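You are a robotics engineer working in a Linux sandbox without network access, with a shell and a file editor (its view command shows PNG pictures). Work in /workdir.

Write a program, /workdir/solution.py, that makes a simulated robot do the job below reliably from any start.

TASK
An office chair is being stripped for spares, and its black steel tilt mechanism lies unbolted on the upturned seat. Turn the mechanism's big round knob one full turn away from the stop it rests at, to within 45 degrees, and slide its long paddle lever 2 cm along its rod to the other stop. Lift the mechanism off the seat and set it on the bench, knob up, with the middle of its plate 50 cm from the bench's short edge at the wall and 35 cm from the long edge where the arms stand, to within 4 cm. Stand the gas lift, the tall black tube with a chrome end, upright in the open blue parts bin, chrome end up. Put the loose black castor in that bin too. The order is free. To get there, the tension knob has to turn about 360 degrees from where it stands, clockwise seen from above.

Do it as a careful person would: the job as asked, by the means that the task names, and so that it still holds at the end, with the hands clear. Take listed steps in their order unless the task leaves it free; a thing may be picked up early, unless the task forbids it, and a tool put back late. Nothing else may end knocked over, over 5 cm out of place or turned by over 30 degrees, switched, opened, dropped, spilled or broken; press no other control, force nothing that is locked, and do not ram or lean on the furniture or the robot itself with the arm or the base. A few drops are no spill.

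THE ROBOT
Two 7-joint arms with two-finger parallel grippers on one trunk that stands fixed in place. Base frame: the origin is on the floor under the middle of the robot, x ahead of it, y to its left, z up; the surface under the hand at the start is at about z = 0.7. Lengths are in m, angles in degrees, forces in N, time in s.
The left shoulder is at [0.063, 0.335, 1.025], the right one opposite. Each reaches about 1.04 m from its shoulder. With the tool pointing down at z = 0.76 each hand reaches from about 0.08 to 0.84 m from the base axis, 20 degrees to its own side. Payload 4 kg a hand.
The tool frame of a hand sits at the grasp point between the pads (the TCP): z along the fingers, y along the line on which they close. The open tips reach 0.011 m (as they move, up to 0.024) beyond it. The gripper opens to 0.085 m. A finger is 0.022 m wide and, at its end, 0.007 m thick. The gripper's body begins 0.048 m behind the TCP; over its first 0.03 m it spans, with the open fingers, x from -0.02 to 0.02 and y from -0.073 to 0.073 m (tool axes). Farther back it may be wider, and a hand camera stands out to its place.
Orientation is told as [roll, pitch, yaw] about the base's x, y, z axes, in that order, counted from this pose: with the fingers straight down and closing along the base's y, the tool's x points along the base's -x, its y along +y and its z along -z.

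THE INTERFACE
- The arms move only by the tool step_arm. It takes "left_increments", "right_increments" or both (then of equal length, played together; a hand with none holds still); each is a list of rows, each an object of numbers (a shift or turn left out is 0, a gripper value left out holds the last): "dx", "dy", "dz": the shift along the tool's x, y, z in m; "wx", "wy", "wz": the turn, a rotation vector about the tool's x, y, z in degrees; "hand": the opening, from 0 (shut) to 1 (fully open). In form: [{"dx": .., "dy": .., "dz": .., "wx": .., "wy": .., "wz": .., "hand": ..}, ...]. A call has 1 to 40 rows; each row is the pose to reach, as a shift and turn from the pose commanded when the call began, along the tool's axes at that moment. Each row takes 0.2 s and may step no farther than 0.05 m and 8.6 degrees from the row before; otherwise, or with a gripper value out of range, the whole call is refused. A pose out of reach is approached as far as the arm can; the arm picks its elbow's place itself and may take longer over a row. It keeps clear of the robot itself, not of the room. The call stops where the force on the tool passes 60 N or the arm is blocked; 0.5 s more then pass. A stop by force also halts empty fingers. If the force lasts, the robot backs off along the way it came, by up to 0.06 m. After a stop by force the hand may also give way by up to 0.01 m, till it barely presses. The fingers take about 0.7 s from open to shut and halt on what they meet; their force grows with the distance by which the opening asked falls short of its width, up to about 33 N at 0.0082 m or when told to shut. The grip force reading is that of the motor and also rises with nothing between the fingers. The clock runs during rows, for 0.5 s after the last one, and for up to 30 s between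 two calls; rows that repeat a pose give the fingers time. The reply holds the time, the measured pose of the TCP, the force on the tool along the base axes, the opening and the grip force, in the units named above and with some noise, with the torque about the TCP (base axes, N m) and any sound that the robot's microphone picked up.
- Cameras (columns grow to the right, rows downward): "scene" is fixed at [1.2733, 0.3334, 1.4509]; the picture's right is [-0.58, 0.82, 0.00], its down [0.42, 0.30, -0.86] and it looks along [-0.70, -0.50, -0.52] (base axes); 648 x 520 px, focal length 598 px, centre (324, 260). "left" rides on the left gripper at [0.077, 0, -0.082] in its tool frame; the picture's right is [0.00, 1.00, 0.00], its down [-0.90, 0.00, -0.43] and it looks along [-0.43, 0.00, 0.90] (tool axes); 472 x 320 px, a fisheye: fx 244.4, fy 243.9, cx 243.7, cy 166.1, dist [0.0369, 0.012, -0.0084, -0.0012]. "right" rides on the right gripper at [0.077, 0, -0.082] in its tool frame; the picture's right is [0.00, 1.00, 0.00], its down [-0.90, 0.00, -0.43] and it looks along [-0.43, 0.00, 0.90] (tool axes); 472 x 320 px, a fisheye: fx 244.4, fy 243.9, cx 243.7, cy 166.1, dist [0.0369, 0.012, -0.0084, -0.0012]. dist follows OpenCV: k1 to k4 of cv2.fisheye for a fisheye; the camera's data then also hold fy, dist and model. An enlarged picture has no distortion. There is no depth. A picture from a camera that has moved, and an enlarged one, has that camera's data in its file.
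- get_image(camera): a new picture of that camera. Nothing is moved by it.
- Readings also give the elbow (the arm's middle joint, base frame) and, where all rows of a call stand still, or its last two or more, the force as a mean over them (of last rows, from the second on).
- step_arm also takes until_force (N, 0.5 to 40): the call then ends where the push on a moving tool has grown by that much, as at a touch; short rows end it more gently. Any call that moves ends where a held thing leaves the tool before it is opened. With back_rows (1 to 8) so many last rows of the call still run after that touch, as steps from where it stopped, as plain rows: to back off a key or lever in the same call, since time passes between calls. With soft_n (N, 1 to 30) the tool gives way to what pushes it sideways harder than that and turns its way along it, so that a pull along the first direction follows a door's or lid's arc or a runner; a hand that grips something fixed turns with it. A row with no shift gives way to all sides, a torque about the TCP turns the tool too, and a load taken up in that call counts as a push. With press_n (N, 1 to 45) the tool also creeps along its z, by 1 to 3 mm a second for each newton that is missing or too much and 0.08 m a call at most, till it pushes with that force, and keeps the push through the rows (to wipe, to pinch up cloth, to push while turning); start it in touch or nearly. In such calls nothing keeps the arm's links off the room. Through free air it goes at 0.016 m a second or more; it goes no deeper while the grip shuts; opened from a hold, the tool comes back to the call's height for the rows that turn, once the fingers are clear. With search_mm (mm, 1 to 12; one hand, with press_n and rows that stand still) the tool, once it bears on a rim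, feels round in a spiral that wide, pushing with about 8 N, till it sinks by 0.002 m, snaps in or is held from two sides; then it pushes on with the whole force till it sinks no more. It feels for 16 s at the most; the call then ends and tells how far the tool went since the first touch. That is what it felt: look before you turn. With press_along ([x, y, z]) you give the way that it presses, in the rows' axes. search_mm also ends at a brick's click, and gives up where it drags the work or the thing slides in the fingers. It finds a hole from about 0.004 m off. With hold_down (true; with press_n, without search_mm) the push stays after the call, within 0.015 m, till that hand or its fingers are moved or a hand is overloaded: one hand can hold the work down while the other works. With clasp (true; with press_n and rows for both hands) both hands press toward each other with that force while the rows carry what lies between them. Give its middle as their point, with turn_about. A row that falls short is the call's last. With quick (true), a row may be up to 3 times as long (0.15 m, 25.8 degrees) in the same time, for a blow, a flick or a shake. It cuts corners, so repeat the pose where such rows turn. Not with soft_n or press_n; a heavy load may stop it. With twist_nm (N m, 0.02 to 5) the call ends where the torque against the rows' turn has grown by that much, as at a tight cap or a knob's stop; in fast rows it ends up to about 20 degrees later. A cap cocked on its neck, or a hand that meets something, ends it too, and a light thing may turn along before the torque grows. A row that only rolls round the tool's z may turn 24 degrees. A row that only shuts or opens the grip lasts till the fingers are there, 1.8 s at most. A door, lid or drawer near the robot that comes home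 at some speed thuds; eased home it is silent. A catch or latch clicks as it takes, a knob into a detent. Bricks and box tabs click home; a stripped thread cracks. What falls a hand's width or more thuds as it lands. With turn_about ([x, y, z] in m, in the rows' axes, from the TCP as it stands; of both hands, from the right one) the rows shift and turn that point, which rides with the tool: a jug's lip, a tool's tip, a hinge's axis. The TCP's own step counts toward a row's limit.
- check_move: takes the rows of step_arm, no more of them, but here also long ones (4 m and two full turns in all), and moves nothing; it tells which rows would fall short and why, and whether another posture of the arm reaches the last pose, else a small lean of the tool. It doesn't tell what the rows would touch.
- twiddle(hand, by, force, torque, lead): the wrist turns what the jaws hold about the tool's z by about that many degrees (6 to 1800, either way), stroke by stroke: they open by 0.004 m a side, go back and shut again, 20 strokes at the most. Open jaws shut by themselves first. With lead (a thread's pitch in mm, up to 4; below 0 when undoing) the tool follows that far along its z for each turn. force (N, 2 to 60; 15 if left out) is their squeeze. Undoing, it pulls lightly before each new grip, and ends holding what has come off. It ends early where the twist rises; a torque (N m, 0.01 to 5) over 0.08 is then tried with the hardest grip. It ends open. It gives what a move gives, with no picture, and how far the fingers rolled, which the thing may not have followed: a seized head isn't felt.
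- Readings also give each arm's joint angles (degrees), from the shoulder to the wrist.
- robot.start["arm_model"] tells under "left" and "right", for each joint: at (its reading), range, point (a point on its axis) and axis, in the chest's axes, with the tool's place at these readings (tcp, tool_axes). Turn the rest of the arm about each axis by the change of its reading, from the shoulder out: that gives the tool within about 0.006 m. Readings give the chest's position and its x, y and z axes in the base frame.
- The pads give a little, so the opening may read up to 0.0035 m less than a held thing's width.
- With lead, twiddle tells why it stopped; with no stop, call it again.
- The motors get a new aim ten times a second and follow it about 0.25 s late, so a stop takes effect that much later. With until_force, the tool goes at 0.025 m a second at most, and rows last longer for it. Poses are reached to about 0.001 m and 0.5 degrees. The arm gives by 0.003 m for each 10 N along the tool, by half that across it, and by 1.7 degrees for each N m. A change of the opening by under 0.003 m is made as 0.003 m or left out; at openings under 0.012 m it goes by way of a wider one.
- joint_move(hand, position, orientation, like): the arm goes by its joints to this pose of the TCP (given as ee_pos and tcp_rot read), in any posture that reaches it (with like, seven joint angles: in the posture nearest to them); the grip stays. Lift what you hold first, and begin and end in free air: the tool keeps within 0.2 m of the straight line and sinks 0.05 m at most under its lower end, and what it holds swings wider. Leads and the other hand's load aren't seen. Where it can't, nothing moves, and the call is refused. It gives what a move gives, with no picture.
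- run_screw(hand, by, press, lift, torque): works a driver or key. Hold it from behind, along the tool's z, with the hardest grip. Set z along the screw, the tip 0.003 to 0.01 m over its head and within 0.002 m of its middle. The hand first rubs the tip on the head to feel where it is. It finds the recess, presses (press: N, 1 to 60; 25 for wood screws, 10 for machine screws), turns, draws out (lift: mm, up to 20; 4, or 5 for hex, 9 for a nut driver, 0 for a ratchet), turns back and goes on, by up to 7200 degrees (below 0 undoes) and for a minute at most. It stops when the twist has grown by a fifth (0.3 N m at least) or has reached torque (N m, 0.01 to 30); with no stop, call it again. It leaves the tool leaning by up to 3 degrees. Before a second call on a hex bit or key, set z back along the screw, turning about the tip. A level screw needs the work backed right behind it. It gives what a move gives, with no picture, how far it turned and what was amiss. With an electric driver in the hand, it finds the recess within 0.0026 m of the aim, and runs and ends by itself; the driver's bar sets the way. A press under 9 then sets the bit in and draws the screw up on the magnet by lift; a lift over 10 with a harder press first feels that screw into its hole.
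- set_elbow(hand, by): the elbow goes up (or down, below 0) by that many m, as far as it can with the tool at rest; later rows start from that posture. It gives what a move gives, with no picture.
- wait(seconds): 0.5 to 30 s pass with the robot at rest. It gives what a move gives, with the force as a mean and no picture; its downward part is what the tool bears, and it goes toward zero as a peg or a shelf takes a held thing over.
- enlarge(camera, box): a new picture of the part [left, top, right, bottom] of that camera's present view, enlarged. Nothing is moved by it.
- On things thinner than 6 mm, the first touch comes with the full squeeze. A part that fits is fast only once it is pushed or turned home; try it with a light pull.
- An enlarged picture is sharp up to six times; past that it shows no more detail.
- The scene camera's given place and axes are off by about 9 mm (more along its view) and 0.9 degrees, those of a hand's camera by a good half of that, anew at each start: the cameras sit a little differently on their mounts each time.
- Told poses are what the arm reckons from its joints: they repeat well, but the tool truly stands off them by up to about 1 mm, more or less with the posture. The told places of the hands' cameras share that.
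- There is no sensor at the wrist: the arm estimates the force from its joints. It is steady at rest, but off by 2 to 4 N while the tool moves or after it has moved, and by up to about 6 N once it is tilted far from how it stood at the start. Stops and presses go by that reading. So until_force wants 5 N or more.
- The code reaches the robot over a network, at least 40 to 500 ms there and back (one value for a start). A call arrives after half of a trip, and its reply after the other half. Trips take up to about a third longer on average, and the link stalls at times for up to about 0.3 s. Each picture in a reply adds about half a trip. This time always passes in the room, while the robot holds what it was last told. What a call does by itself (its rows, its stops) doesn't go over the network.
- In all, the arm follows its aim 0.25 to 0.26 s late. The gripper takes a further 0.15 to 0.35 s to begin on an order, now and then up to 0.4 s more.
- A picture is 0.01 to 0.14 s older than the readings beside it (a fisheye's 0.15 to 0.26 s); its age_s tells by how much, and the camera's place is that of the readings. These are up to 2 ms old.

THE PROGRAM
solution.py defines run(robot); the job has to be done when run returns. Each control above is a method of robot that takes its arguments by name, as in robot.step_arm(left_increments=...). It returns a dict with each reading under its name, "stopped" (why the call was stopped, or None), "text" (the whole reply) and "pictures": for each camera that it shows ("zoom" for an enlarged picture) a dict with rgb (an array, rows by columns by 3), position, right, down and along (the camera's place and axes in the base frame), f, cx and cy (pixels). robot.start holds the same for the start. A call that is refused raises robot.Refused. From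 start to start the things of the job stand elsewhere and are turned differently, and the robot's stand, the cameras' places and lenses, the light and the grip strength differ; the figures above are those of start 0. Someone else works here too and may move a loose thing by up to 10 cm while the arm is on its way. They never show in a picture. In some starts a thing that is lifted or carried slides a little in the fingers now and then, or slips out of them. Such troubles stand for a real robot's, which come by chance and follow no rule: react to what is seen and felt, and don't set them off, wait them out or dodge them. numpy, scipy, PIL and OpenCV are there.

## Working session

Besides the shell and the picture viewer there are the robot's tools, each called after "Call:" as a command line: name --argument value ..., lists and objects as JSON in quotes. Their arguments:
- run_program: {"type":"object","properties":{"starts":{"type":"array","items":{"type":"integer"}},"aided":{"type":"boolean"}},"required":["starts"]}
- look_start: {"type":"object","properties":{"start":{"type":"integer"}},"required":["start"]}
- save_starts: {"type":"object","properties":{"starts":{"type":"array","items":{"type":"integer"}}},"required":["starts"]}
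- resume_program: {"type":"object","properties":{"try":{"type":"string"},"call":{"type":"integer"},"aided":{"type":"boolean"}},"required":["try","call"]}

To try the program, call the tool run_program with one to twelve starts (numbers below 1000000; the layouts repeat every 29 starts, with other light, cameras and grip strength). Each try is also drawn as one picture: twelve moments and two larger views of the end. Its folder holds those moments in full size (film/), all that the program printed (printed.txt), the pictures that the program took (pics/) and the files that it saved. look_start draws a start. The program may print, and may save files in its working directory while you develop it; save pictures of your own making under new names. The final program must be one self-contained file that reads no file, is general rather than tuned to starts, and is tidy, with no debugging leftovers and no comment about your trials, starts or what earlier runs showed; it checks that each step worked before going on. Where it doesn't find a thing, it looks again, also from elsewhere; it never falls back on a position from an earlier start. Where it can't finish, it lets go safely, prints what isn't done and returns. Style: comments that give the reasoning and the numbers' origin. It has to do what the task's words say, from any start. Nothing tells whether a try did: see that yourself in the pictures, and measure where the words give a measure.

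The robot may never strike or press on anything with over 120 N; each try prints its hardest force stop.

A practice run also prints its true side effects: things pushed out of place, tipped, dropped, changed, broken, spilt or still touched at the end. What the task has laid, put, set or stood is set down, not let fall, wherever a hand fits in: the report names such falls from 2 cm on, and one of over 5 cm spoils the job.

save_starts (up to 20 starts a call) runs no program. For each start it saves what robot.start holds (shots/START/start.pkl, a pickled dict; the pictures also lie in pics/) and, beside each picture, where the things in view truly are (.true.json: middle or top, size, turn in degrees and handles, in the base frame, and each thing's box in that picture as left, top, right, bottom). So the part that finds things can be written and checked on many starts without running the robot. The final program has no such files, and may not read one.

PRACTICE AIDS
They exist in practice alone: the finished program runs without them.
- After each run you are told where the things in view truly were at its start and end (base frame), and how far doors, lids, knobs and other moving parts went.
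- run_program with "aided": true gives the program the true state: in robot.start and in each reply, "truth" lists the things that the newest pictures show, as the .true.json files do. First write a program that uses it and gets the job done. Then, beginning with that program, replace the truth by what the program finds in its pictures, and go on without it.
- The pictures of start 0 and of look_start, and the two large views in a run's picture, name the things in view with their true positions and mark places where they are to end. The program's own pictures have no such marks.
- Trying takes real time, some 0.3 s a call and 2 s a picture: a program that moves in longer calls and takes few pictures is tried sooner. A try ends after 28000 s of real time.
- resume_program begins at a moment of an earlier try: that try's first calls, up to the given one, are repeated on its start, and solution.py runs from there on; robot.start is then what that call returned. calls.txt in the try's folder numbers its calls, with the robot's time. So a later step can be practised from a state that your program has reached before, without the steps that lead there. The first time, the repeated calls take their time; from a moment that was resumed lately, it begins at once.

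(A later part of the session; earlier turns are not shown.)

```bash
cd /workdir && cat parts/p1_geom.py parts/p2_parts.py parts/p3_arm.py
```

```text
"""Strip an office chair for spares with two arms.

Order of work: castor into the bin, tilt mechanism onto the bench, lever, knob, gas lift into
the bin.  The gas lift goes last because, once it stands in the bin, it is in the way of the
hand that brings the castor and of the arm that swings the mechanism across.

Lengths are in m, angles in degrees, forces in N; places are in the robot's base frame.
"""
from collections import namedtuple
from functools import cache, partial
from itertools import zip_longest

import cv2
import numpy as np
from scipy import ndimage, optimize
from scipy.spatial import ConvexHull, distance
from scipy.spatial.transform import Rotation


class Trouble(Exception):
    """A step did not work; the caller looks again and has another go."""


class NoWay(Trouble):
    """A step can't be planned as things stand; after another step it may be."""


# ------------------------------------------------------------------------------- geometry

UP = np.array([0.0, 0.0, 1.0])
TOOL_AT_ZERO = np.diag([-1.0, 1.0, -1.0])      # the tool's axes at roll = pitch = yaw = 0


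def plane_turn(angle, i, j):
    """Rotation matrices (any leading shape) that turn axis i toward axis j."""
    a = np.radians(np.asarray(angle, float))
    R = np.zeros(a.shape + (3, 3)) + np.eye(3)
    R[..., i, i] = R[..., j, j] = np.cos(a)
    R[..., j, i] = np.sin(a)
    R[..., i, j] = -np.sin(a)
    return R


def rot_z(angle):
    return plane_turn(angle, 0, 1)


def rot_y(angle):
    return plane_turn(angle, 2, 0)


def wrap(angle, period=360.0):
    return (angle + period / 2) % period - period / 2


def bearing(v):
    v = np.asarray(v)
    return np.degrees(np.arctan2(v[..., 1], v[..., 0]))


def toward(angle):
    return rot_z(angle)[..., 0]


def unit(v):
    return v / np.linalg.norm(v, axis=-1, keepdims=True)


def apart(a, b):
    """Distance between two places, seen from above."""
    return np.hypot(a[0] - b[0], a[1] - b[1])


def at_height(p, z):
    return np.array([p[0], p[1], z])


def aim(heading, tilt=0.0):
    """Tool axes with the fingers leaning `tilt` from straight down toward `heading`.

    The jaws close level and across the heading; the camera is on the heading's side, which is
    on top when the tool leans.
    """
    return rot_z(heading) @ rot_y(-tilt) @ rot_z(180) @ TOOL_AT_ZERO


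class Pose(namedtuple("Pose", "p R")):
    """A place with axes."""

    def __call__(self, local):
        return np.asarray(local, float) @ self.R.T + self.p

    def local(self, points):
        return (np.asarray(points, float) - self.p) @ self.R

    def then(self, other):
        """The pose that is `other` in this one's axes."""
        return Pose(self(other.p), self.R @ other.R)

    def inverse(self):
        return Pose(-self.p @ self.R, self.R.T)

    def shifted(self, by):
        return Pose(self.p + by, self.R)

    def nudged(self, step):
        """Shifted by step[:3] and turned by the rotation vector step[3:] (base axes, rad)."""
        return Pose(self.p + step[:3], Rotation.from_rotvec(step[3:]).as_matrix() @ self.R)

    @property
    def yaw(self):
        return bearing(self.R[:, 0])

    @property
    def tilt(self):
        return np.degrees(np.arccos(np.clip(self.R[2, 2], -1, 1)))


def level(p, yaw=0.0):
    return Pose(np.asarray(p, float), rot_z(yaw))


def tipped(pivot, direction, angle):
    """The pose that leans by `angle` about a point, the side toward `direction` going down."""
    R = rot_z(direction) @ rot_y(angle) @ rot_z(-direction)
    return Pose(pivot - R @ pivot, R)


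def outside(excess):
    """The distance from a box, given by how much each of its bounds is passed; below 0 inside."""
    return np.linalg.norm(np.maximum(excess, 0), axis=-1) + np.minimum(excess.max(-1), 0)


class Block(namedtuple("Block", "pose half top")):
    """An obstacle: an upright box of half-sizes `half` that reaches up to the height `top`."""

    def distance(self, points):
        aside = np.abs(self.pose.local(points)[..., :2]) - self.half
        return outside(np.concatenate([aside, points[..., 2:] - self.top], axis=-1))


# ------------------------------------------------------------------------------- the parts

BENCH = 0.70                # height of the bench top

# Each part has its own axes, with the origin under its middle and z up.
#   balls:  x, y, z, radius; they cover what may hit something while the part is carried
#   blocks: x, y, half x, half y, top; they cover it where it stands
Part = namedtuple("Part", "name weight centre balls blocks")

# The mechanism's y points from its socket to its knob; its lever sticks out toward -x.
KNOB = np.array([0.0, 0.055, 0.064])
PADDLE, PADDLE_YAW = np.array([-0.232, -0.043, 0.019]), 27.5
LEVER_TRAVEL = 0.02
MECHANISM = Part(
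    "tilt mechanism", 14.0, np.array([-0.015, 0.005, 0.018]),
    np.array([[x, y, 0.0, 0.012] for x in (-0.08, 0, 0.08) for y in (-0.113, -0.04, 0.04, 0.113)]
             + [[x, y, 0.02, 0.02] for x, y in ((-0.13, -0.02), (-0.18, -0.025), (-0.22, -0.04), (-0.26, -0.053))]),
    [(0, 0, 0.087, 0.12, 0.004), (0, 0, 0.04, 0.09, 0.035), (0, 0.055, 0.028, 0.028, 0.085),
     (0, -0.037, 0.018, 0.018, 0.066), (-0.16, -0.04, 0.125, 0.03, 0.028)])

# The bin's x points to its low front.  From some sides that looks much like its back with the
# lip, so both ends are given the room that the back needs.
BIN_FLOOR, BIN_RIM = 0.005, 0.125
BIN = Part("bin", 0.0, np.zeros(3), np.zeros((0, 4)),
           [(0, 0.072, 0.1175, 0.003, BIN_RIM), (0, -0.072, 0.1175, 0.003, BIN_RIM),
            (0.1115, 0, 0.006, 0.075, BIN_RIM), (-0.1115, 0, 0.006, 0.075, BIN_RIM)])

# The castor lies on the side of a wheel, with the axle on z and the stem along x.
CASTOR_TOP = 0.054
CASTOR = Part("castor", 1.0, np.array([0.005, 0.0, 0.027]),
              np.array([[0.002, -0.002, 0.027, 0.033], [0.026, -0.022, 0.027, 0.011], [0.05, -0.022, 0.027, 0.007]]),
              [(0.002, -0.002, 0.031, 0.031, CASTOR_TOP), (0.04, -0.022, 0.016, 0.008, 0.036)])

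# A light touch topples the gas lift or presses its valve: its blocks are 0.01 m oversize.
GAS_LIFT_TOP = 0.345
GAS_LIFT = Part("gas lift", 10.0, np.array([0.0, 0.0, 0.15]),
                np.array([[0, 0, z, 0.025] for z in np.linspace(0.015, 0.2, 6)]),
                [(0, 0, 0.034, 0.034, 0.226), (0, 0, 0.023, 0.023, 0.361)])
PARTS = (BIN, GAS_LIFT, CASTOR, MECHANISM)      # those that may hide others come first


def blocks_of(part, pose):
    return [Block(level(pose([x, y, 0]), pose.yaw), np.array([half_x, half_y]), pose.p[2] + top)
            for x, y, half_x, half_y, top in part.blocks]


# ------------------------------------------------------------------------------- the arms

UPPER_ARM, FOREARM, HAND = 0.4208, 0.3143, 0.3095     # joint 2 - joint 4 - joint 6 - TCP (arm_model)
JOINT_SIGNS = {"left": np.array([-1, 1, 1, 1, 1, 1, 1]), "right": np.array([1, 1, -1, 1, -1, 1, -1])}
FULL_OPENING = 0.085

# The arm's own masses (kg) and where they sit: shares of the upper arm, of the forearm and of
# the hand.  They are the data sheet's for this make of arm and gripper.
LINK_MASSES = np.array([[1.164, 0.24, 0, 0], [1.164, 0.78, 0, 0], [0.93, 1, 0.24, 0],
                        [0.678, 1, 0.87, 0], [0.678, 1, 1, 0.15], [0.5, 1, 1, 0.44],
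                        [1.1, 1, 1, 0.69]])
# Joint 2 is rated 39 N m, of which these masses and a load may take 36 before it stalls.  The
# 4 kg payload therefore holds near the body only: at arm's length 1.4 kg is all it bears.
SHOULDER_STALL = 36.2

# Balls (x, y, z, radius in tool axes) that cover wrist, gripper, fingers and cameras.
HAND_BALLS = np.array([[0, 0, -0.31, 0.06], [0, 0, -0.25, 0.05], [0, 0, -0.19, 0.045],
                       [0, 0, -0.145, 0.043], [0, 0, -0.11, 0.038], [0, 0, -0.07, 0.023],
                       [0.045, 0, -0.15, 0.035], [0.081, 0, -0.092, 0.021],
                       [0, 0.053, -0.07, 0.02], [0, -0.053, -0.07, 0.02],
                       [0, 0.052, -0.03, 0.016], [0, -0.052, -0.03, 0.016],
                       [0, 0.045, 0.0, 0.013], [0, -0.045, 0.0, 0.013]])
# Balls along upper arm and forearm (shares of each, radius); the elbow's two housings lie side by side.
LINK_RADIUS = 0.052
LINK_BALLS = np.array([[s, 0, LINK_RADIUS] for s in np.linspace(0.15, 0.76, 6)]
                      + [[0.88, 0, 0.062], [1, 0, 0.072], [1, 0.15, 0.062]]
                      + [[1, s, LINK_RADIUS] for s in np.linspace(0.33, 0.85, 4)])
LEAST_ROOM = 0.01           # arm poses and found places are each good to some 5 mm

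Load = namedtuple("Load", "weight centre balls")       # what a hand carries, in tool axes
Route = namedtuple("Route", "poses postures cost")     # cost: that of its most strained posture
NO_LOAD = Load(0.0, np.zeros(3), np.zeros((0, 4)))


class Link:
    """The connection to the robot; it keeps the newest readings."""

    def __init__(self, robot):
        self.robot = robot
        self.readings = dict(robot.start)

    def call(self, control, **arguments):
        try:
            reply = getattr(self.robot, control)(**arguments)
        except self.robot.Refused as refusal:
            raise Trouble(f"{control} was refused: {refusal}") from refusal
        self.readings.update(reply)
        return reply


class Arm:
    """One arm: its readings, its moves and a model to plan its postures with.

    `obstacles` is a function that gives the Blocks to keep clear of.
    """

    def __init__(self, link, side, obstacles):
        self.link, self.side, self.obstacles = link, side, obstacles
        model = link.readings["arm_model"][side]
        first, second = np.array(model["point"][:2]) + link.readings["chest position"]
        self.shoulder = at_height(first, second[2])
        self.limits = np.array(model["range"]) + [6, -6]      # spare for the model's error
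        self.signs = JOINT_SIGNS[side]
        self.other = None
        self.target = self.pose         # rows count from the commanded pose, not the measured
        self.load = NO_LOAD

    def reading(self, name):
        return np.array(self.link.readings[f"{self.side}_{name}"], float)

    @property
    def pose(self):
        turn = Rotation.from_euler("xyz", self.reading("tcp_rot"), degrees=True)
        return Pose(self.reading("ee_pos"), turn.as_matrix() @ TOOL_AT_ZERO)

    @property
    def joints(self):
        return self.reading("joint angles")

    @property
    def opening(self):
        return float(self.reading("grip_width"))

    # -- the model: a ball joint at shoulder and wrist (true to about 0.012 m at the elbow)

    def chain(self, q):
        """Upper arm, forearm and hand as vectors (n, 3, 3), and the tool's axes, for joints q."""
        a = (np.atleast_2d(q) * self.signs).T
        upper = rot_z(a[0]) @ rot_y(a[1])
        fore = upper @ rot_z(a[2]) @ rot_y(a[3])
        tool = fore @ rot_z(a[4]) @ rot_y(a[5]) @ rot_z(a[6] + 180)
        return np.stack([UPPER_ARM * upper[..., 2], FOREARM * fore[..., 2], HAND * tool[..., 2]], 1), tool

    def postures(self, pose):
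        """All joint angles that give this pose, with the elbow swung round in steps of 7.5."""
        span = pose.p - HAND * pose.R[:, 2] - self.shoulder
        length = np.linalg.norm(span)
        if not 0.25 < length < UPPER_ARM + FOREARM - 0.008:
            return np.zeros((0, 7))
        axis = span / length
        along = (UPPER_ARM ** 2 - FOREARM ** 2 + length ** 2) / (2 * length)
        above = unit(UP - axis[2] * axis)
        swing = np.radians(np.arange(-120, 121, 7.5))[:, None]
        elbow = along * axis + np.sqrt(UPPER_ARM ** 2 - along ** 2) * (
            np.cos(swing) * above + np.sin(swing) * np.cross(above, axis))
        frame, angles = np.eye(3), []
        for direction in (unit(elbow), unit(span - elbow), pose.R[:, 2] + 0 * elbow):
            seen = (direction[:, None] @ frame)[:, 0]
            angles += [bearing(seen), np.degrees(np.arccos(np.clip(seen[:, 2], -1, 1)))]
            frame = frame @ rot_z(angles[-2]) @ rot_y(angles[-1])
        q = np.stack(angles + [bearing(-pose.R[:, 0] @ frame)], 1)
        # The wrist can also bend the other way, with the joints beside it turned half round.
        q = np.vstack([q, q * [1, 1, 1, 1, 1, -1, 1] + [0, 0, 0, 0, 180, 0, 180]])
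        q = wrap(q * self.signs)
        return q[((q > self.limits[:, 0]) & (q < self.limits[:, 1])).all(1)]

    def balls(self, q, load):
        """Centres (n, k, 3) and radii (k) of the balls that cover the arm and its load."""
        links, tool = self.chain(q)
        hand = np.vstack([HAND_BALLS, load.balls])
        tips = links.sum(1)[:, None] + hand[:, :3] @ tool.transpose(0, 2, 1)
        centres = self.shoulder + np.concatenate([LINK_BALLS[:, :2] @ links[:, :2], tips], 1)
        return centres, np.r_[LINK_BALLS[:, 2], hand[:, 3]]

    def room(self, q, load):
        """The least gap between arm or load and the obstacles, the other arm or its own upper part."""
        centres, radii = self.balls(q, load)
        gap = np.min([block.distance(centres) for block in self.obstacles()], 0)
        others, other_radii = self.other.balls(self.other.joints, self.other.load)
        between = distance.cdist(centres.reshape(-1, 3), others[0]) - other_radii
        # The robot refuses moves that bring its own parts close, hence 0.03 m more between them.
        gap = np.minimum(gap, between.min(1).reshape(gap.shape) - 0.03)
        column = Block(level(self.shoulder), np.zeros(2), self.shoulder[2]).distance(centres[:, 10:])
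        upper = np.linalg.norm(centres[:, 10:] - centres[:, 2:3], axis=-1)
        gap[:, 10:] = np.minimum(gap[:, 10:], np.minimum(column, upper) - LINK_RADIUS - 0.03)
        return (gap - radii).min(1)

    def shoulder_torque(self, q, load):
        """Gravity's torque on joint 2.  It falls when the elbow swings sideways, since only the
        reach in the upper arm's own direction counts; joint 3 takes the rest."""
        links, tool = self.chain(q)
        moment = 9.81 * (LINK_MASSES[:, 0] @ LINK_MASSES[:, 1:]) @ links
        moment = moment + load.weight * (links.sum(1) + tool @ load.centre)
        return np.abs((moment * toward(np.atleast_2d(q)[:, 0] * self.signs[0])).sum(1))

    def strain(self, q, load):
        """How bad each posture is: near obstacles, heavy on joint 2 or low at the elbow."""
        if not len(q):
            return np.zeros(0)
        room, torque = self.room(q, load), self.shoulder_torque(q, load)
        elbow = self.chain(q)[0][:, 0, 2]
        cost = (np.maximum(0.06 - room, 0) / 0.02) ** 2 + np.maximum(torque - 32, 0) ** 2 + 3 * (UPPER_ARM - elbow)
        return np.where((room > LEAST_ROOM) & (torque < SHOULDER_STALL + 1), cost, np.inf)

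    def remoteness(self, q):
        return (((q - self.joints) / 90) ** 2).sum(-1)

    def least_strain(self, pose, load):
        return self.strain(self.postures(pose), load).min(initial=np.inf)

    def jumps(self, first, last):
        """The joints' changes; with the wrist nearly straight, joints 5 and 7 undo each other."""
        jump = (last - first) * self.signs
        bend = np.radians(np.maximum(np.abs(first[..., 5]), np.abs(last[..., 5])))
        jump[..., 6] += jump[..., 4] * np.cos(bend)
        jump[..., 4] *= np.sqrt(np.maximum(np.sin(bend), 0.2))
        return np.abs(jump)

    def route(self, poses, loads, first=None):
        """The best Route through closely spaced poses, or None; `first` is a posture to lead on from."""
        stages = [] if first is None else [(first[None], [0.0], None)]
        total = np.zeros(1)
        for pose, load in zip(poses, loads):
            q = self.postures(pose)
            strain = self.strain(q, load)
            q, strain = q[np.isfinite(strain)], strain[np.isfinite(strain)]
            cost, origin = strain, None
            if len(q) and stages:
                jump = self.jumps(stages[-1][0], q[:, None])
                ways = total + np.where(jump.max(-1) < 45, ((jump / 25) ** 2).sum(-1), np.inf)
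                origin, cost = ways.argmin(1), cost + ways.min(1)
            elif len(q):
                cost = cost + self.remoteness(q)
            if not np.isfinite(cost).any():
                return None
            stages.append((q, strain, origin))
            total = cost
        index, postures, worst = total.argmin(), [], 0.0
        for q, strain, origin in reversed(stages):
            postures.append(q[index])
            worst = max(worst, strain[index])
            index = None if origin is None else origin[index]
        return Route(poses, postures[::-1][-len(poses):], worst)

    def clear_between(self, first, last):
        """For pairs of postures: whether the arm is free while all joints run evenly between."""
        first, last = np.broadcast_arrays(np.atleast_2d(first), np.atleast_2d(last))
        share = np.linspace(0, 1, 17)[:, None, None]
        q = (first + share * (last - first)).reshape(-1, 7)
        room = self.room(q, self.load).reshape(17, -1)
        tool = self.chain(q)[0].sum(1).reshape(17, -1, 3)
        # Past 0.2 m of stray or 0.05 m of sag joint_move would pick some other way, unchecked.
        stray = np.linalg.norm(tool - tool[0] - share * (tool[-1] - tool[0]), axis=-1).max(0)
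        sag = np.minimum(tool[0, :, 2], tool[-1, :, 2]) - tool[..., 2].min(0)
        wanted = np.minimum(0.03, np.minimum(room[0], room[-1]) - 0.003)
        return (room.min(0) > wanted) & (stray < 0.15) & (sag < 0.035)

    # -- moves

    def finish(self, reply, target):
        """Note what is commanded now; True if the move ran to its end."""
        reached = not reply["stopped"] and np.linalg.norm(self.pose.p - target.p) < 0.025
        self.target = target if reached else self.pose
        return reached

    def swing(self, pose, q):
        """Go by the joints to a pose, in the posture q."""
        angles = Rotation.from_matrix(pose.R @ TOOL_AT_ZERO).as_euler("xyz", degrees=True)
        reply = self.link.call("joint_move", hand=self.side, position=pose.p.tolist(),
                               orientation=angles.tolist(), like=np.asarray(q).tolist())
        if not self.finish(reply, pose):
            raise Trouble(f"the {self.side} arm stopped short: {reply['stopped']}")

    def roll_of(self, q):
        return q[6] * self.signs[6]

    def roll(self, angle):
        """Turn the last joint alone; above 0 is clockwise, looking along the fingers."""
        self.swing(Pose(self.target.p, self.target.R @ rot_z(angle)), self.joints + np.eye(7)[6] * self.signs * angle)

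    def stray(self, first, last, postures):
        """How far a swing keeps from the tool poses of some postures, in units of what is allowed."""
        links, tool = self.chain(np.linspace(first, last, 41))
        wanted_links, wanted_tool = self.chain(np.array(postures))
        miss = np.linalg.norm(links.sum(1)[:, None] - wanted_links.sum(1), axis=-1) / 0.006
        lean = np.linalg.norm(tool[:, None] - wanted_tool, axis=-2).max(-1) / np.radians(3)
        return np.maximum(miss, lean).min(0).max()

    def hop(self, pose, q):
        """Swing to a pose close by, in so many pieces that the tool keeps to the straight line."""
        start, here = self.target, self.joints
        tips = self.chain(np.linspace(here, q, 3))[0].sum(1)
        pieces = int(np.ceil(np.sqrt(np.linalg.norm(tips[1] - (tips[0] + tips[2]) / 2) / 0.004)))
        step = np.r_[pose.p - start.p, Rotation.from_matrix(pose.R @ start.R.T).as_rotvec()]
        for share in np.arange(1, pieces) / pieces:
            self.swing(start.nudged(share * step), here + share * (q - here))
        self.swing(pose, q)

    def follow(self, poses, postures):
        """Go along a route in as few swings as keep the tool within 0.006 m and 3 degrees of it."""
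        done = -1
        while done < len(poses) - 1:
            here, reach = (self.joints if done < 0 else postures[done]), done + 1
            for last in range(done + 2, len(poses)):
                q = np.linspace(here, postures[last], 21)
                worst = self.shoulder_torque(np.array(postures[done + 1:last + 1]), self.load).max()
                if (self.stray(here, postures[last], postures[done + 1:last]) > 1
                        or self.room(q, self.load._replace(balls=NO_LOAD.balls)).min() < LEAST_ROOM
                        or self.shoulder_torque(q[2:], self.load).max() > max(worst, SHOULDER_STALL - 2)):
                    break
                reach = last
            (self.hop if reach == done + 1 else self.swing)(poses[reach], postures[reach])
            done = reach

    def close_in(self, poses, postures):
        """Go along a route in short hops, feeling after each whether the fingers have met something.

        Rows would not do here: with the wrist nearly straight they throw the elbow about.
        """
        free = self.reading("contact_force")
        for pose, q in zip(poses, postures):
            self.hop(pose, q)
            if np.linalg.norm(self.reading("contact_force") - free) > 15:
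                raise Trouble(f"the {self.side} hand met something on its way in")

    def easiest(self, pose, count):
        """The few postures for a pose that are least strained and nearest to the present one."""
        q = self.postures(pose)
        cost = self.strain(q, self.load) + self.remoteness(q)
        return q[[i for i in np.argsort(cost)[:count] if np.isfinite(cost[i])]]

    def travel(self, pose, posture=None):
        """Go through free air to a pose: directly, or else by way of one or two other postures."""
        goals = self.easiest(pose, 8) if posture is None else np.atleast_2d(posture)
        if not len(goals):
            raise Trouble(f"the {self.side} arm has no free posture for {pose.p.round(2)}")
        direct = self.clear_between(self.joints, goals)
        if direct.any():
            return self.swing(pose, goals[direct.argmax()])
        for q in self.detour(self.joints, goals[0]):
            links, tool = self.chain(q)
            self.swing(Pose(self.shoulder + links[0].sum(0), tool[0]), q)
        return self.swing(pose, goals[0])

    def detour(self, first, last):
        """Postures, drawn at random round the direct way, through which the way is free."""
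        dice = np.random.default_rng(0)

        def length(a, b):
            return np.linalg.norm((a - b) * [2, 2, 1.5, 1.5, 1, 1, 0.5], axis=-1)

        for spread in (12, 25, 40):
            q = first + dice.random((700, 1)) * (last - first) + dice.normal(0, spread, (700, 7))
            q = q[((q > self.limits[:, 0]) & (q < self.limits[:, 1])).all(1)]
            q = q[self.room(q, self.load) > 0.045]
            q = q[np.argsort(length(first, q) + length(q, last))[:150]]
            if not len(q):
                continue
            out, home = self.clear_between(first, q), self.clear_between(q, last)
            if (out & home).any():
                return [q[(out & home).argmax()]]
            pairs = np.array([(a, b) for a in q[out][:15] for b in q[home][:15]])
            if len(pairs):
                free = pairs[self.clear_between(pairs[:, 0], pairs[:, 1])]
                if len(free):
                    return free[(length(first, free[:, 0]) + length(*free.swapaxes(0, 1))
                                 + length(free[:, 1], last)).argmin()]
        raise Trouble(f"the {self.side} arm finds no free way")

    def line(self, pose, step=0.03, turn=6.0, **options):
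        """Go straight to a pose, by so much a row; False if the move was stopped."""
        while True:
            start = self.target
            whole = np.r_[start.local(pose.p), Rotation.from_matrix(start.R.T @ pose.R).as_rotvec(degrees=True)]
            count = max(1, int(np.ceil(max(np.linalg.norm(whole[:3]) / step, np.linalg.norm(whole[3:]) / turn))))
            rows = np.outer(np.arange(1, min(count, 40) + 1) / count, whole)      # 40 rows a call
            reply = self.link.call("step_arm", **options, **{
                f"{self.side}_increments": [dict(zip(("dx", "dy", "dz", "wx", "wy", "wz"), row))
                                            for row in rows.tolist()]})
            end = Pose(start(rows[-1, :3]), start.R @ Rotation.from_rotvec(rows[-1, 3:], degrees=True).as_matrix())
            if not self.finish(reply, end):
                return False
            if count <= 40:
                return True

    def go(self, pose, **options):
        """Like line, for a move that nothing should stop."""
        if not self.line(pose, **options):
            raise Trouble(f"the {self.side} arm stopped short: {self.link.readings['stopped']}")

    def grip(self, opening):
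        rows = [{"hand": min(1.0, opening / FULL_OPENING)}]
        self.finish(self.link.call("step_arm", **{f"{self.side}_increments": rows}), self.target)

    def force(self):
        """The force on the tool, as a mean at rest."""
        self.link.call("wait", seconds=0.6)
        return self.reading("contact_force")
```

```bash
cd /workdir && cat parts/p4a_fit.py parts/p4b_shapes.py parts/p4c_eyes.py
```

```text
# ------------------------------------------------------------------------------- pictures

EDGE_SPACING = 0.005        # between the points that stand for a model's edges


class Shape:
    """What a thing looks like: a union of convex solids, each given by its corners."""

    def __init__(self, *solids):
        self.solids = solids
        planes, rows = [], []
        for corners in solids:
            hull = ConvexHull(corners)
            planes.append(np.unique(hull.equations.round(6), axis=0))
            for face, k in np.argwhere(hull.neighbors > np.arange(len(hull.neighbors))[:, None]):
                normals = hull.equations[[face, hull.neighbors[face, k]], :3]
                a, b = corners[np.delete(hull.simplices[face], k)]
                count = int(np.ceil(np.linalg.norm(b - a) / EDGE_SPACING - 0.2))
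                if normals[0] @ normals[1] < 0.9999:
                    rows += [[a + (b - a) * (i + 0.5) / count, (b - a) / count, *normals] for i in range(count)]
        rows = np.array(rows)
        self.points, self.pieces, self.normals = rows[:, 0], rows[:, 1], rows[:, 2:]
        # Facets that stand for a round surface meet at under 40 degrees, and show no crease.
        self.crease = (rows[:, 2] * rows[:, 3]).sum(1) < np.cos(np.radians(40))
        self.planes = np.vstack(planes) + [0, 0, 0, 0.0003]     # shrunk, lest edges hide themselves
        self.first_planes = np.cumsum([0] + [len(p) for p in planes[:-1]])

    def hides(self, points, eye):
        """Whether the line from each point to the eye runs through one of the solids."""
        near = points @ self.planes[:, :3].T + self.planes[:, 3]
        far = self.planes[:, :3] @ eye + self.planes[:, 3]
        crossing = near / (near - far + 1e-12)
        enters = np.maximum.reduceat(np.where(near > far, crossing, 0), self.first_planes, 1)
        leaves = np.minimum.reduceat(np.where(near > far, 1, crossing), self.first_planes, 1)
        return (np.maximum(enters, 0) < np.minimum(leaves, 1)).any(1)

    def edges(self, pose, eye, most=600):
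        """Middles and spans of the short pieces of crease and outline that the eye sees."""
        eye = pose.local(eye)
        facing = (self.normals @ eye > np.einsum("nkj,nj->nk", self.normals, self.points)).sum(1)
        seen = np.flatnonzero((facing == 1) | ((facing == 2) & self.crease))
        seen = seen[np.linspace(0, len(seen) - 1, min(most, len(seen))).astype(int)]
        seen = seen[~self.hides(self.points[seen], eye)]
        return pose(self.points[seen]), self.pieces[seen] @ pose.R.T


def sample(image, uv):
    """The image's values at pixels uv (any leading shape); 0 outside it."""
    maps = np.float32(uv).reshape(len(uv), -1, 2)
    return cv2.remap(image, maps, None, cv2.INTER_LINEAR).reshape(uv.shape[:-1] + image.shape[2:])


class View:
    """A picture with its camera; `mount` corrects the told place, in the camera's own axes."""

    def __init__(self, picture, mount):
        axes = np.array([picture["right"], picture["down"], picture["along"]], float).T
        self.camera = Pose(np.array(picture["position"], float), axes).then(mount)
        self.focal = np.array([picture["f"], picture.get("fy", picture["f"])])
        self.centre = np.array([picture["cx"], picture["cy"]])
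        self.fisheye = picture["dist"] if picture.get("model") == "fisheye" else None
        self.rgb = np.float32(picture["rgb"])
        # On a log scale an edge between two blacks counts as much as one between two light greys.
        self.logs = np.log(self.rgb + 20)
        self.clear = np.ones(self.rgb.shape[:2], np.float32)    # 0 where the robot is in the way
        self.blockers = []                                      # (shape, pose) of things in the way
        self.slopes_at = {}

    def project(self, points):
        seen = self.camera.local(points)
        if self.fisheye is None:
            scale = 1 / np.maximum(seen[..., 2], 1e-3)
        else:
            aside = np.hypot(seen[..., 0], seen[..., 1]) + 1e-9
            angle = np.minimum(np.arctan2(aside, seen[..., 2]), 1.5)
            scale = angle * np.polyval([*self.fisheye[::-1], 1], angle * angle) / aside
        return self.centre + self.focal * seen[..., :2] * scale[..., None]

    def pixels(self, size, at):
        """How many pixels a length spans at a place."""
        return size * self.focal[0] / np.linalg.norm(at - self.camera.p, axis=-1)

    def normals(self, points, pieces):
        """The unit normals and the lengths, in the picture, of short pieces of edge."""
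        along = self.project(points + pieces / 2) - self.project(points - pieces / 2) + 1e-9
        return unit(along[:, ::-1] * [1, -1]), np.linalg.norm(along, axis=1)

    def blot(self, points):
        """Mark what lies within the outline of some points as hidden."""
        cv2.fillConvexPoly(self.clear, cv2.convexHull(np.int32(self.project(points).clip(-9999, 9999).round())), 0)

    def sees(self, points):
        seen = sample(self.clear, self.project(points)) > 0.99
        for shape, pose in self.blockers:
            seen &= ~shape.hides(pose.local(points), pose.local(self.camera.p))
        return seen

    def slopes(self, blur):
        """The picture's slopes along its two axes (rows, columns, 3 colours) after some blur."""
        blur = 0.7 * 1.3 ** max(0, round(np.log(blur / 0.7) / np.log(1.3)))
        if blur not in self.slopes_at:
            smooth = cv2.GaussianBlur(self.logs, (0, 0), blur)
            self.slopes_at[blur] = [cv2.Sobel(smooth, cv2.CV_32F, *axis, scale=blur / 8) for axis in ((1, 0), (0, 1))]
        return self.slopes_at[blur]

    def grain(self, spread):
        """The edges' directions as (cos, sin) of twice their angle, spread over so many pixels.

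        The length is near 1 at any clear edge, faint or strong, and near 0 on plain surfaces.
        """
        across, down = self.slopes(max(0.8, spread / 2.5))
        tensor = np.dstack([(across ** 2 - down ** 2).sum(2), (2 * across * down).sum(2), (across ** 2 + down ** 2).sum(2)])
        tensor = cv2.GaussianBlur(tensor, (0, 0), spread)
        return tensor[..., :2] / (tensor[..., 2:] + FAINT ** 2) * self.clear[..., None]


FAINT = 0.035               # a slope this small is wood grain or noise rather than an edge
# score: the share of the edges in view that the picture shows; seen: the share that is in view.
Match = namedtuple("Match", "score pose seen", defaults=(1.0,))


def scan(view, shape, poses, shifts, tolerance):
    """For each pose, the Match at the best of some shifts; edges count within about `tolerance`."""
    grain = view.grain(max(0.6, np.median([view.pixels(tolerance, pose.p) for pose in poses])))
    matches = []
    for pose in poses:
        points, pieces = shape.edges(pose, view.camera.p, 200)
        normals, lengths = view.normals(points, pieces)
        wanted = toward(2 * bearing(normals))[:, :2] * (lengths / lengths.sum())[:, None]
        scores = sample(grain, view.project(points + shifts[:, None])).reshape(len(shifts), -1) @ wanted.ravel()
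        matches.append(Match(scores.max(), pose.shifted(shifts[scores.argmax()])))
    return sorted(matches, key=lambda match: -match.score)


# For each piece of edge: how its offset follows a nudge of the pose, the offset (m) to the
# picture's edge, how clear that is (0 to 1), how far it was sought (m) and its pixels in view.
Edges = namedtuple("Edges", "follows offsets clearness widths lengths")


def seek_edges(view, shape, pose, reach):
    """Look across each of a shape's edges for the picture's edge, within about `reach` (m)."""
    points, pieces = shape.edges(pose, view.camera.p)
    uv, scale = view.project(points), view.pixels(1.0, points)
    normals, lengths = view.normals(points, pieces)
    width = np.maximum(reach * scale, 1.0)
    steps = width[:, None] * np.linspace(-2, 2, 33)
    spots = uv[:, None] + steps[..., None] * normals[:, None]
    across, down = (sample(slope, spots) for slope in view.slopes(max(0.9, np.median(width) / 5)))
    c, s = normals.T[..., None, None]
    square, aslant = ((across * c + down * s) ** 2).sum(2), ((down * c - across * s) ** 2).sum(2)
    clearness = np.maximum(square - 3 * aslant, 0) / (square + FAINT ** 2) * (sample(view.clear, spots) > 0.99)
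    clearness *= square >= ndimage.maximum_filter1d(square, 3, axis=1)
    clearness[:, [0, -1]] = 0
    best = np.arange(len(uv)), (clearness * square ** 0.15 * np.exp(-0.5 * (steps / width[:, None]) ** 2)).argmax(1)
    follows = np.stack([((view.project(points + 1e-4 * axis) - uv) * normals).sum(1) for axis in np.eye(3)], 1)
    follows /= 1e-4 * scale[:, None]
    return Edges(np.c_[follows, np.cross(points - pose.p, follows)], steps[best] / scale, clearness[best],
                 width / scale, lengths * view.sees(points))


def fit(view, shape, pose, give, reach):
    """Pull a shape onto a picture's edges, from up to `reach` away, and give the Match.

    give: how far it may be off along and about the base's axes (m, rad); 0 holds it fast.
    The score is the share of the edges in view that are found within 1.2 mm or one pixel.
    """
    total, give = np.zeros(6), np.asarray(give, float)
    for width in np.r_[np.geomspace(reach, 0.0012, 5), 0.0012, 0.0012]:
        edges = seek_edges(view, shape, pose, width)
        if np.count_nonzero(edges.lengths) < 40:
            return Match(0.0, pose, 0.0)
        shares = edges.clearness * edges.lengths / edges.lengths.sum()
        step, scaled = np.zeros(6), edges.follows * give
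        prior = np.divide(total, give, out=np.zeros(6), where=give > 0)
        for _ in range(4):
            # Neighbours on an edge err together: the whole counts as some 50 independent points.
            weights = 50 * shares / (edges.widths ** 2 + 4 * (edges.offsets - edges.follows @ step) ** 2)
            step = give * np.linalg.solve(scaled.T * weights @ scaled + np.eye(6), scaled.T * weights @ edges.offsets - prior)
        pose, total = pose.nudged(step), total + step
    met = np.abs(edges.offsets - edges.follows @ step) < edges.widths
    return Match(shares[met].sum(), pose, np.mean(edges.lengths > 0))


# ------------------------------------------------------------------------------- what things look like

def circle(radius):
    """Points round a circle in the xy plane, close enough to pass for round."""
    count = int(np.clip(2 * np.pi * radius / EDGE_SPACING, 12, 36))
    return radius * toward(np.arange(count) * 360 / count)


def drum(x, y, radius, bottom, top, top_radius=None):
    return np.vstack([circle(radius) + [x, y, bottom], circle(top_radius or radius) + [x, y, top]])


def rod(a, b, radius):
    """A level round bar."""
    ring = circle(radius) @ (rot_z(bearing(np.subtract(b, a))) @ rot_y(90)).T
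    return np.vstack([ring + a, ring + b])


def slab(xs, ys, zs, rounding=0.0):
    """A box between two values on each axis, with its upright edges rounded."""
    ring = circle(rounding) if rounding else np.zeros((1, 3))
    return np.vstack([ring + [x, y, z] for x in (xs[0] + rounding, xs[1] - rounding)
                      for y in (ys[0] + rounding, ys[1] - rounding) for z in zs])


BENCH_SIZE = np.array([0.775, 1.30])
BENCH_SHAPE = Shape(slab((0, BENCH_SIZE[0]), (-BENCH_SIZE[1], 0), (-0.0002, 0), 0.015))
PADDLE_SHAPE = Shape(level(PADDLE, PADDLE_YAW)(slab((-0.0275, 0.0275), (-0.0165, 0.0165), (-0.0045, 0.0045))))


@cache
def mechanism_shape(slide):
    """Plate, housing, knob, socket and its bore; then the lever, slid out by so much."""
    bend = np.array([-0.168, -0.007, 0.019])
    lever = [rod(bend + [0.133 + slide, 0, 0], bend, 0.003), rod(bend, [-0.206, -0.029, 0.019], 0.003),
             *PADDLE_SHAPE.solids]
    return Shape(slab((-0.087, 0.087), (-0.12, 0.12), (0, 0.003), 0.012),
                 slab((-0.0345, 0.0345), (-0.0825, 0.098), (0.003, 0.0335), 0.006),
                 drum(0, 0.056, 0.0255, 0.048, 0.084, 0.025),
                 drum(0, -0.038, 0.018, 0.0335, 0.066), drum(0, -0.038, 0.014, 0.066, 0.0662),
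                 *[solid - [slide, 0, 0] for solid in lever])


# Sides, back, front, floor and the lip inside the back.
BIN_SHAPE = Shape(slab((-0.1175, 0.1175), (0.0705, 0.073), (0, BIN_RIM)),
                  slab((-0.1175, 0.1175), (-0.073, -0.0705), (0, BIN_RIM)),
                  *[slab(xs, (-0.0705, 0.0705), zs) for xs, zs in (
                      ((-0.1175, -0.115), (0, BIN_RIM)), ((0.115, 0.1175), (0, 0.0655)),
                      ((-0.115, 0.115), (0, 0.004)), ((-0.115, -0.1055), (0.11, 0.12)))])
# Wheel, the white ring's two rims, hood, boss and stem.
CASTOR_SHAPE = Shape(drum(0, 0, 0.0295, 0.0015, 0.0525), drum(0, 0, 0.027, 0.0525, CASTOR_TOP),
                     drum(0, 0, 0.0205, CASTOR_TOP, 0.0542),
                     np.vstack([0.033 * toward(np.linspace(-88, 56, 15)) + [0, 0, z] for z in (0.008, 0.05)]),
                     rod([0.0, -0.0215, 0.028], [0.036, -0.0215, 0.028], 0.0105),
                     rod([0.036, -0.0215, 0.028], [0.059, -0.0215, 0.028], 0.0045))
# Tube, chrome end and the valve's button.
GAS_LIFT_SHAPE = Shape(drum(0, 0, 0.025, 0, 0.216), drum(0, 0, 0.0138, 0.216, 0.343), drum(0, 0, 0.004, 0.343, 0.351))
# The pads of the open fingers, in the tool's axes.
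PADS_SHAPE = Shape(*[slab((-0.011, 0.011), ys, (-0.0265, 0.0115)) for ys in ((0.0425, 0.0485), (-0.0485, -0.0425))])
# What else of the open gripper its camera sees: each finger and its links, and the palm.
GRIPPER_SOLIDS = [solid * [1, side, 1] for side in (1, -1) for solid in (
    slab((-0.012, 0.012), (0.0415, 0.056), (-0.03, 0.0125)), slab((-0.019, 0.019), (0.033, 0.075), (-0.05, -0.03)),
    slab((-0.02, 0.02), (0, 0.075), (-0.08, -0.046)))]


# ------------------------------------------------------------------------------- finding things

SEAT_HEIGHT = 0.059
AS_TOLD = level([0, 0, 0])

# The ground plan: a grid over all that the arms reach in front of the robot.
CELL = 0.004
PLAN = np.stack(np.meshgrid(np.arange(0.1, 1.1, CELL), np.arange(-0.7, 1.0, CELL), BENCH, indexing="ij"), -1)[:, :, 0]


def square(half, step):
    """Level shifts that fill a square."""
    run = np.arange(-half, half + step / 2, step)
    return np.array([[x, y, 0] for x in run for y in run])


def blur(plan, size):
    return cv2.GaussianBlur(np.float32(plan), (0, 0), size / CELL)


class Colours:
    """A view's colours on the ground plan, cut at any height above the bench.

    Blueness counts from the wooden bench's, which takes out the camera's colour cast: the black
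    parts then come to about 0.17 and the bin to over 0.4.
    """

    def __init__(self, view):
        self.view = view
        self.blueness = view.logs @ np.float32([-0.5, -0.5, 1])
        middle = PLAN[(np.abs(PLAN[..., :2] - [0.55, 0.1]) < [0.25, 0.5]).all(-1)][::7]
        middle = middle[view.sees(middle)]
        # What stands on the bench is bluer than it, so the bench is among the least blue.
        self.blueness -= np.percentile(sample(self.blueness, view.project(middle)), 30) if len(middle) else 0

    def at(self, image, height):
        return sample(image * self.view.clear, self.view.project(PLAN + height * UP))

    def black(self, height):
        blueness = self.at(self.blueness, height)
        return (blueness > 0.08) * np.where(blueness < 0.4, 1.0, 0.3)

    def blue_patch(self):
        return blur(self.at(self.blueness, BIN_RIM / 2) > 0.4, 0.05)

    def black_patch(self):
        return blur(self.black(SEAT_HEIGHT), 0.07)

    def black_column(self):
        return blur(np.mean([self.black(height) for height in np.linspace(0.02, 0.2, 5)], 0), 0.012)

    def bench_corner(self):
        """High where the bench ends both toward the robot and to the left, with the wall beyond."""
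        x, y = CELL * np.mgrid[-70:71, -70:71]
        inward = np.minimum(x, -y)
        return cv2.filter2D(np.float32(self.at(self.blueness, 0) > 0.07), -1, -np.sign(inward) * (np.abs(inward) < 0.03),
                            borderType=cv2.BORDER_CONSTANT)

    def white_ring(self):
        radius = CELL * np.hypot(*np.mgrid[-8:9, -8:9])
        ring, beside = np.abs(radius - 0.024) < 0.003, (radius < 0.018) | (np.abs(radius - 0.031) < 0.002)
        light = self.at(self.view.rgb.mean(2), CASTOR_TOP)
        return cv2.filter2D(light, -1, ring / ring.sum() - beside / beside.sum())


# How to search for a part.  hint: a map that is high where it may be; the `spots` best places on
# it are searched `within` so far, at turns `turn` apart and on supports of these `heights`.
# least: the score from which a fit is believed.
Search = namedtuple("Search", "hint spots within turn heights least")
SEARCHES = {BIN.name: Search(Colours.blue_patch, 1, 0.06, 6, [0], 0.3),
            CASTOR.name: Search(Colours.white_ring, 3, 0.012, 12, [0], 0.45),
            GAS_LIFT.name: Search(Colours.black_column, 100, 0.03, 360, [0], 0.4),
            MECHANISM.name: Search(Colours.black_patch, 48, 0.036, 5, [SEAT_HEIGHT, 0], 0.35)}
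STANDING = [0.02, 0.02, 0.002, 0.005, 0.005, 0.2]      # the give of a thing on a known support


def peaks(hint, count, spacing):
    """The highest places on a map, each more than `spacing` from the others along x or y."""
    hint, spots, reach = hint.copy(), [], int(spacing / CELL)
    floor = max(0.25 * hint.max(), 0)
    while len(spots) < count and hint.max() > floor:
        i, j = np.unravel_index(hint.argmax(), hint.shape)
        spots.append(PLAN[i, j])
        hint[max(i - reach + 1, 0):i + reach, max(j - reach + 1, 0):j + reach] = floor
    return spots


def moved(a, b, turn=8):
    """Whether two sightings differ by more than a grasp or a set-down forgives."""
    return apart(a.p, b.p) > 0.012 or abs(wrap(a.yaw - b.yaw)) > turn


def merit(match):
    """Of two equally good fits, the one that more of the picture speaks for is the better."""
    return match.score * np.sqrt(match.seen)


def best_fit(view, shape, spots, within, turn, before):
    """The best Match round some spots: a scan at all turns, then a fit of the most promising.

    Things mostly stay put, so the pose `before` is tried too, and wins a near tie.
    """
    poses = [level(spot, yaw) for spot in spots for yaw in np.arange(0, 360, turn)]
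    picked = []
    for match in scan(view, shape, poses, square(within, min(0.006, within / 4)), 0.003):
        if len(picked) < 8 and all(moved(match.pose, other, turn=20) for other in picked):
            picked.append(match.pose)
    matches = [fit(view, shape, pose, STANDING, 0.005) for pose in picked + ([before] if before else [])]
    return max(matches, key=lambda match: merit(match) * (1.03 if before and not moved(match.pose, before) else 1))


class Eyes:
    """The two hand cameras, and what they last showed of the parts."""

    def __init__(self, link, arms):
        self.link, self.arms = link, arms
        self.mounts = {arm: self.find_mount(arm, link.readings["pictures"][arm.side]) for arm in arms}
        self.where = {}             # part's name -> its pose
        self.slide = 0.0            # how far the lever is out

    @staticmethod
    def find_mount(arm, picture):
        """A camera sits some 5 mm off its told place; where it shows its own pads tells how."""
        view, tool = View(picture, AS_TOLD), arm.pose
        shifts = np.vstack([square(0.0128, 0.0016) + depth * UP for depth in np.arange(-0.02, 0.021, 0.002)])
        rough, = scan(view, PADS_SHAPE, [tool], shifts @ view.camera.R.T, 0.001)
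        pads = fit(view, PADS_SHAPE, rough.pose, [0.006] * 3 + [0.005] * 3, 0.002)
        if pads.score < 0.35:
            return AS_TOLD
        return view.camera.inverse().then(tool).then(pads.pose.inverse()).then(view.camera)

    def shape(self, part):
        if part is MECHANISM:
            return mechanism_shape(round(self.slide, 3))
        return {BIN.name: BIN_SHAPE, CASTOR.name: CASTOR_SHAPE, GAS_LIFT.name: GAS_LIFT_SHAPE}[part.name]

    def view(self, arm, box=None):
        """A new picture from an open hand, whole or a box of it enlarged, with the robot blotted out."""
        if box is None:
            picture = self.link.call("get_image", camera=arm.side)["pictures"][arm.side]
        else:
            picture = self.link.call("enlarge", camera=arm.side, box=box)["pictures"]["zoom"]
        view = View(picture, self.mounts[arm])
        for solid in GRIPPER_SOLIDS:
            view.blot(arm.pose((solid[:, None] + solid).reshape(-1, 3) / 2))
        centres, radii = arm.other.balls(arm.other.joints, arm.other.load)
        for centre, radius in zip(centres[0], radii):
            if view.camera.local(centre)[2] > radius:
                view.blot(centre + circle(radius) @ view.camera.R.T)
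        return view

    def enlarged(self, arm, view, shape, pose):
        """A closer view of a thing, unless it fills the picture already."""
        uv = view.project(pose(shape.points))
        middle, half = (uv.min(0) + uv.max(0)) / 2, max(np.ptp(uv, axis=0).max() / 2 + 10, 40)   # 6 times at most
        box = np.clip([middle - half, middle + half], 0, view.clear.shape[::-1]).astype(int)
        return self.view(arm, box.ravel().tolist()) if half < 120 and (box[1] - box[0]).min() > 20 else view

    def views(self, arms):
        self.link.call("wait", seconds=0.5)         # a picture is up to 0.26 s older than its readings
        return {arm: self.view(arm) for arm in arms}

    def searches(self, part, view, anywhere):
        """Where to search for a part, the likeliest first, as (spots, how far round them).

        Even where it was last seen, a part has to beat the other spots: half of its edges may
        well fit there after someone has shifted it.
        """
        search, before = SEARCHES[part.name], self.where.get(part.name)
        if not anywhere:
            return [(before.p + square(0.08, 0.08), 0.042)]
        spots = [spot + height * UP for spot in peaks(search.hint(Colours(view)), search.spots, 2 * search.within)
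                 for height in search.heights]
        spots = [before.p] + spots if before else spots
        batch = 5 * search.turn             # some 1800 poses at a time
        return [(spots[first:first + batch], search.within) for first in range(0, len(spots), batch)]

    def find(self, part, views, anywhere=True):
        """Look for a part, anywhere or within 0.12 m of its place, and note its pose; False if it doesn't show."""
        search, shape, before = SEARCHES[part.name], self.shape(part), self.where.get(part.name)
        others = [(self.shape(other), self.where[other.name]) for other in (BIN, GAS_LIFT)
                  if other is not part and other.name in self.where]
        for view in views.values():
            view.blockers = others
        for stage in zip_longest(*(self.searches(part, view, anywhere) for view in views.values())):
            rough = [(best_fit(view, shape, *area, search.turn, before), area[0], arm, view)
                     for (arm, view), area in zip(views.items(), stage) if area]
            # The nearer camera sees more of a part's top, and its own errors count for less.
            rough.sort(key=lambda found: -merit(found[0]) / np.linalg.norm(found[3].camera.p - found[0].pose.p))
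            for match, spots, arm, whole in rough:
                if match.score < 0.7 * search.least:
                    continue
                view = self.enlarged(arm, whole, shape, match.pose)
                if view is not whole:
                    view.blockers = others
                    match = best_fit(view, shape, [match.pose.p], 0.012, search.turn, before)
                if match.score >= search.least and match.seen >= (0.4 if anywhere else 0.15):
                    support = min((spot[2] for spot in spots), key=lambda z: abs(z - match.pose.p[2]))
                    self.where[part.name] = level(at_height(match.pose.p, support), match.pose.yaw * (part is not GAS_LIFT))
                    if part is MECHANISM and match.seen > 0.5:
                        self.read_lever(view, match.pose)
                    return True
        return False

    def read_lever(self, view, pose):
        shifts = np.array([[-out, y, 0] for out in np.arange(-0.003, 0.0235, 0.001) for y in np.arange(-3, 4) / 1000])
        rough, = scan(view, PADDLE_SHAPE, [pose], shifts @ pose.R.T, 0.001)
        paddle = fit(view, PADDLE_SHAPE, rough.pose, [0.003, 0.003, 0, 0, 0, 0], 0.0015)
        if paddle.score > 0.35 and paddle.seen > 0.7:
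            out = -pose.local(paddle.pose.p)[0]
            # The reading is good to about 0.005 m, and the lever is most likely at one of its stops.
            self.slide = 0.0 if out < 0.007 else LEVER_TRAVEL if out > LEVER_TRAVEL - 0.007 else out

    @staticmethod
    def bench_corner(view, near=None):
        """The bench's corner at the wall and the robot, with x across the bench; or None."""
        spots = [near.p] if near else peaks(Colours(view).bench_corner(), 1, CELL)
        if spots:
            rough = scan(view, BENCH_SHAPE, [level(spots[0], yaw) for yaw in range(-12, 13)], square(0.02, 0.004), 0.003)
            match = fit(view, BENCH_SHAPE, rough[0].pose, [0.02, 0.02, 0, 0, 0, 0.05], 0.006)
            if match.score > 0.3:
                return match.pose
        return None

    def clutter(self, views, corner):
        """All else that lies on the bench, the seat too: what no view shows in the bench's colour."""
        seen, bare = np.zeros((2,) + PLAN.shape[:2], bool)
        for view in views:
            colours = Colours(view)
            for part in PARTS:
                for solid in self.shape(part).solids if part.name in self.where else []:
                    view.blot((self.where[part.name](solid)[:, None] + circle(0.012)).reshape(-1, 3))
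            clear = colours.at(np.ones_like(view.clear), SEAT_HEIGHT / 2) > 0.99
            seen |= clear
            bare |= clear & (np.abs(colours.at(cv2.blur(colours.blueness, (3, 3)), SEAT_HEIGHT / 2)) < 0.09)
        inside = (np.abs(corner.local(PLAN)[..., :2] * [1, -1] - BENCH_SIZE / 2) < BENCH_SIZE / 2 - 0.04).all(-1)
        patches, count = ndimage.label(ndimage.binary_opening(seen & inside & ~bare, np.ones((3, 3))))
        covered = np.zeros(patches.shape, np.uint8)
        for patch in range(1, count + 1):
            cells = np.argwhere(patches == patch)
            if len(cells) * CELL ** 2 > 0.02 ** 2:      # its hull, since fingers and parts hide some of it
                cv2.fillConvexPoly(covered, cv2.convexHull(np.int32(cells[:, ::-1])), 1)
        return Clutter(CELL * (ndimage.distance_transform_edt(1 - covered) - ndimage.distance_transform_edt(covered)),
                       BENCH + SEAT_HEIGHT)


class Clutter(namedtuple("Clutter", "aside top")):
    """An obstacle of any outline, given as the distance to it on the ground plan."""

    def distance(self, points):
        cells = np.clip(((points[..., :2] - PLAN[0, 0, :2]) / CELL).round().astype(int), 0, np.array(self.aside.shape) - 1)
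        return outside(np.stack([self.aside[cells[..., 0], cells[..., 1]], points[..., 2] - self.top], -1))
```

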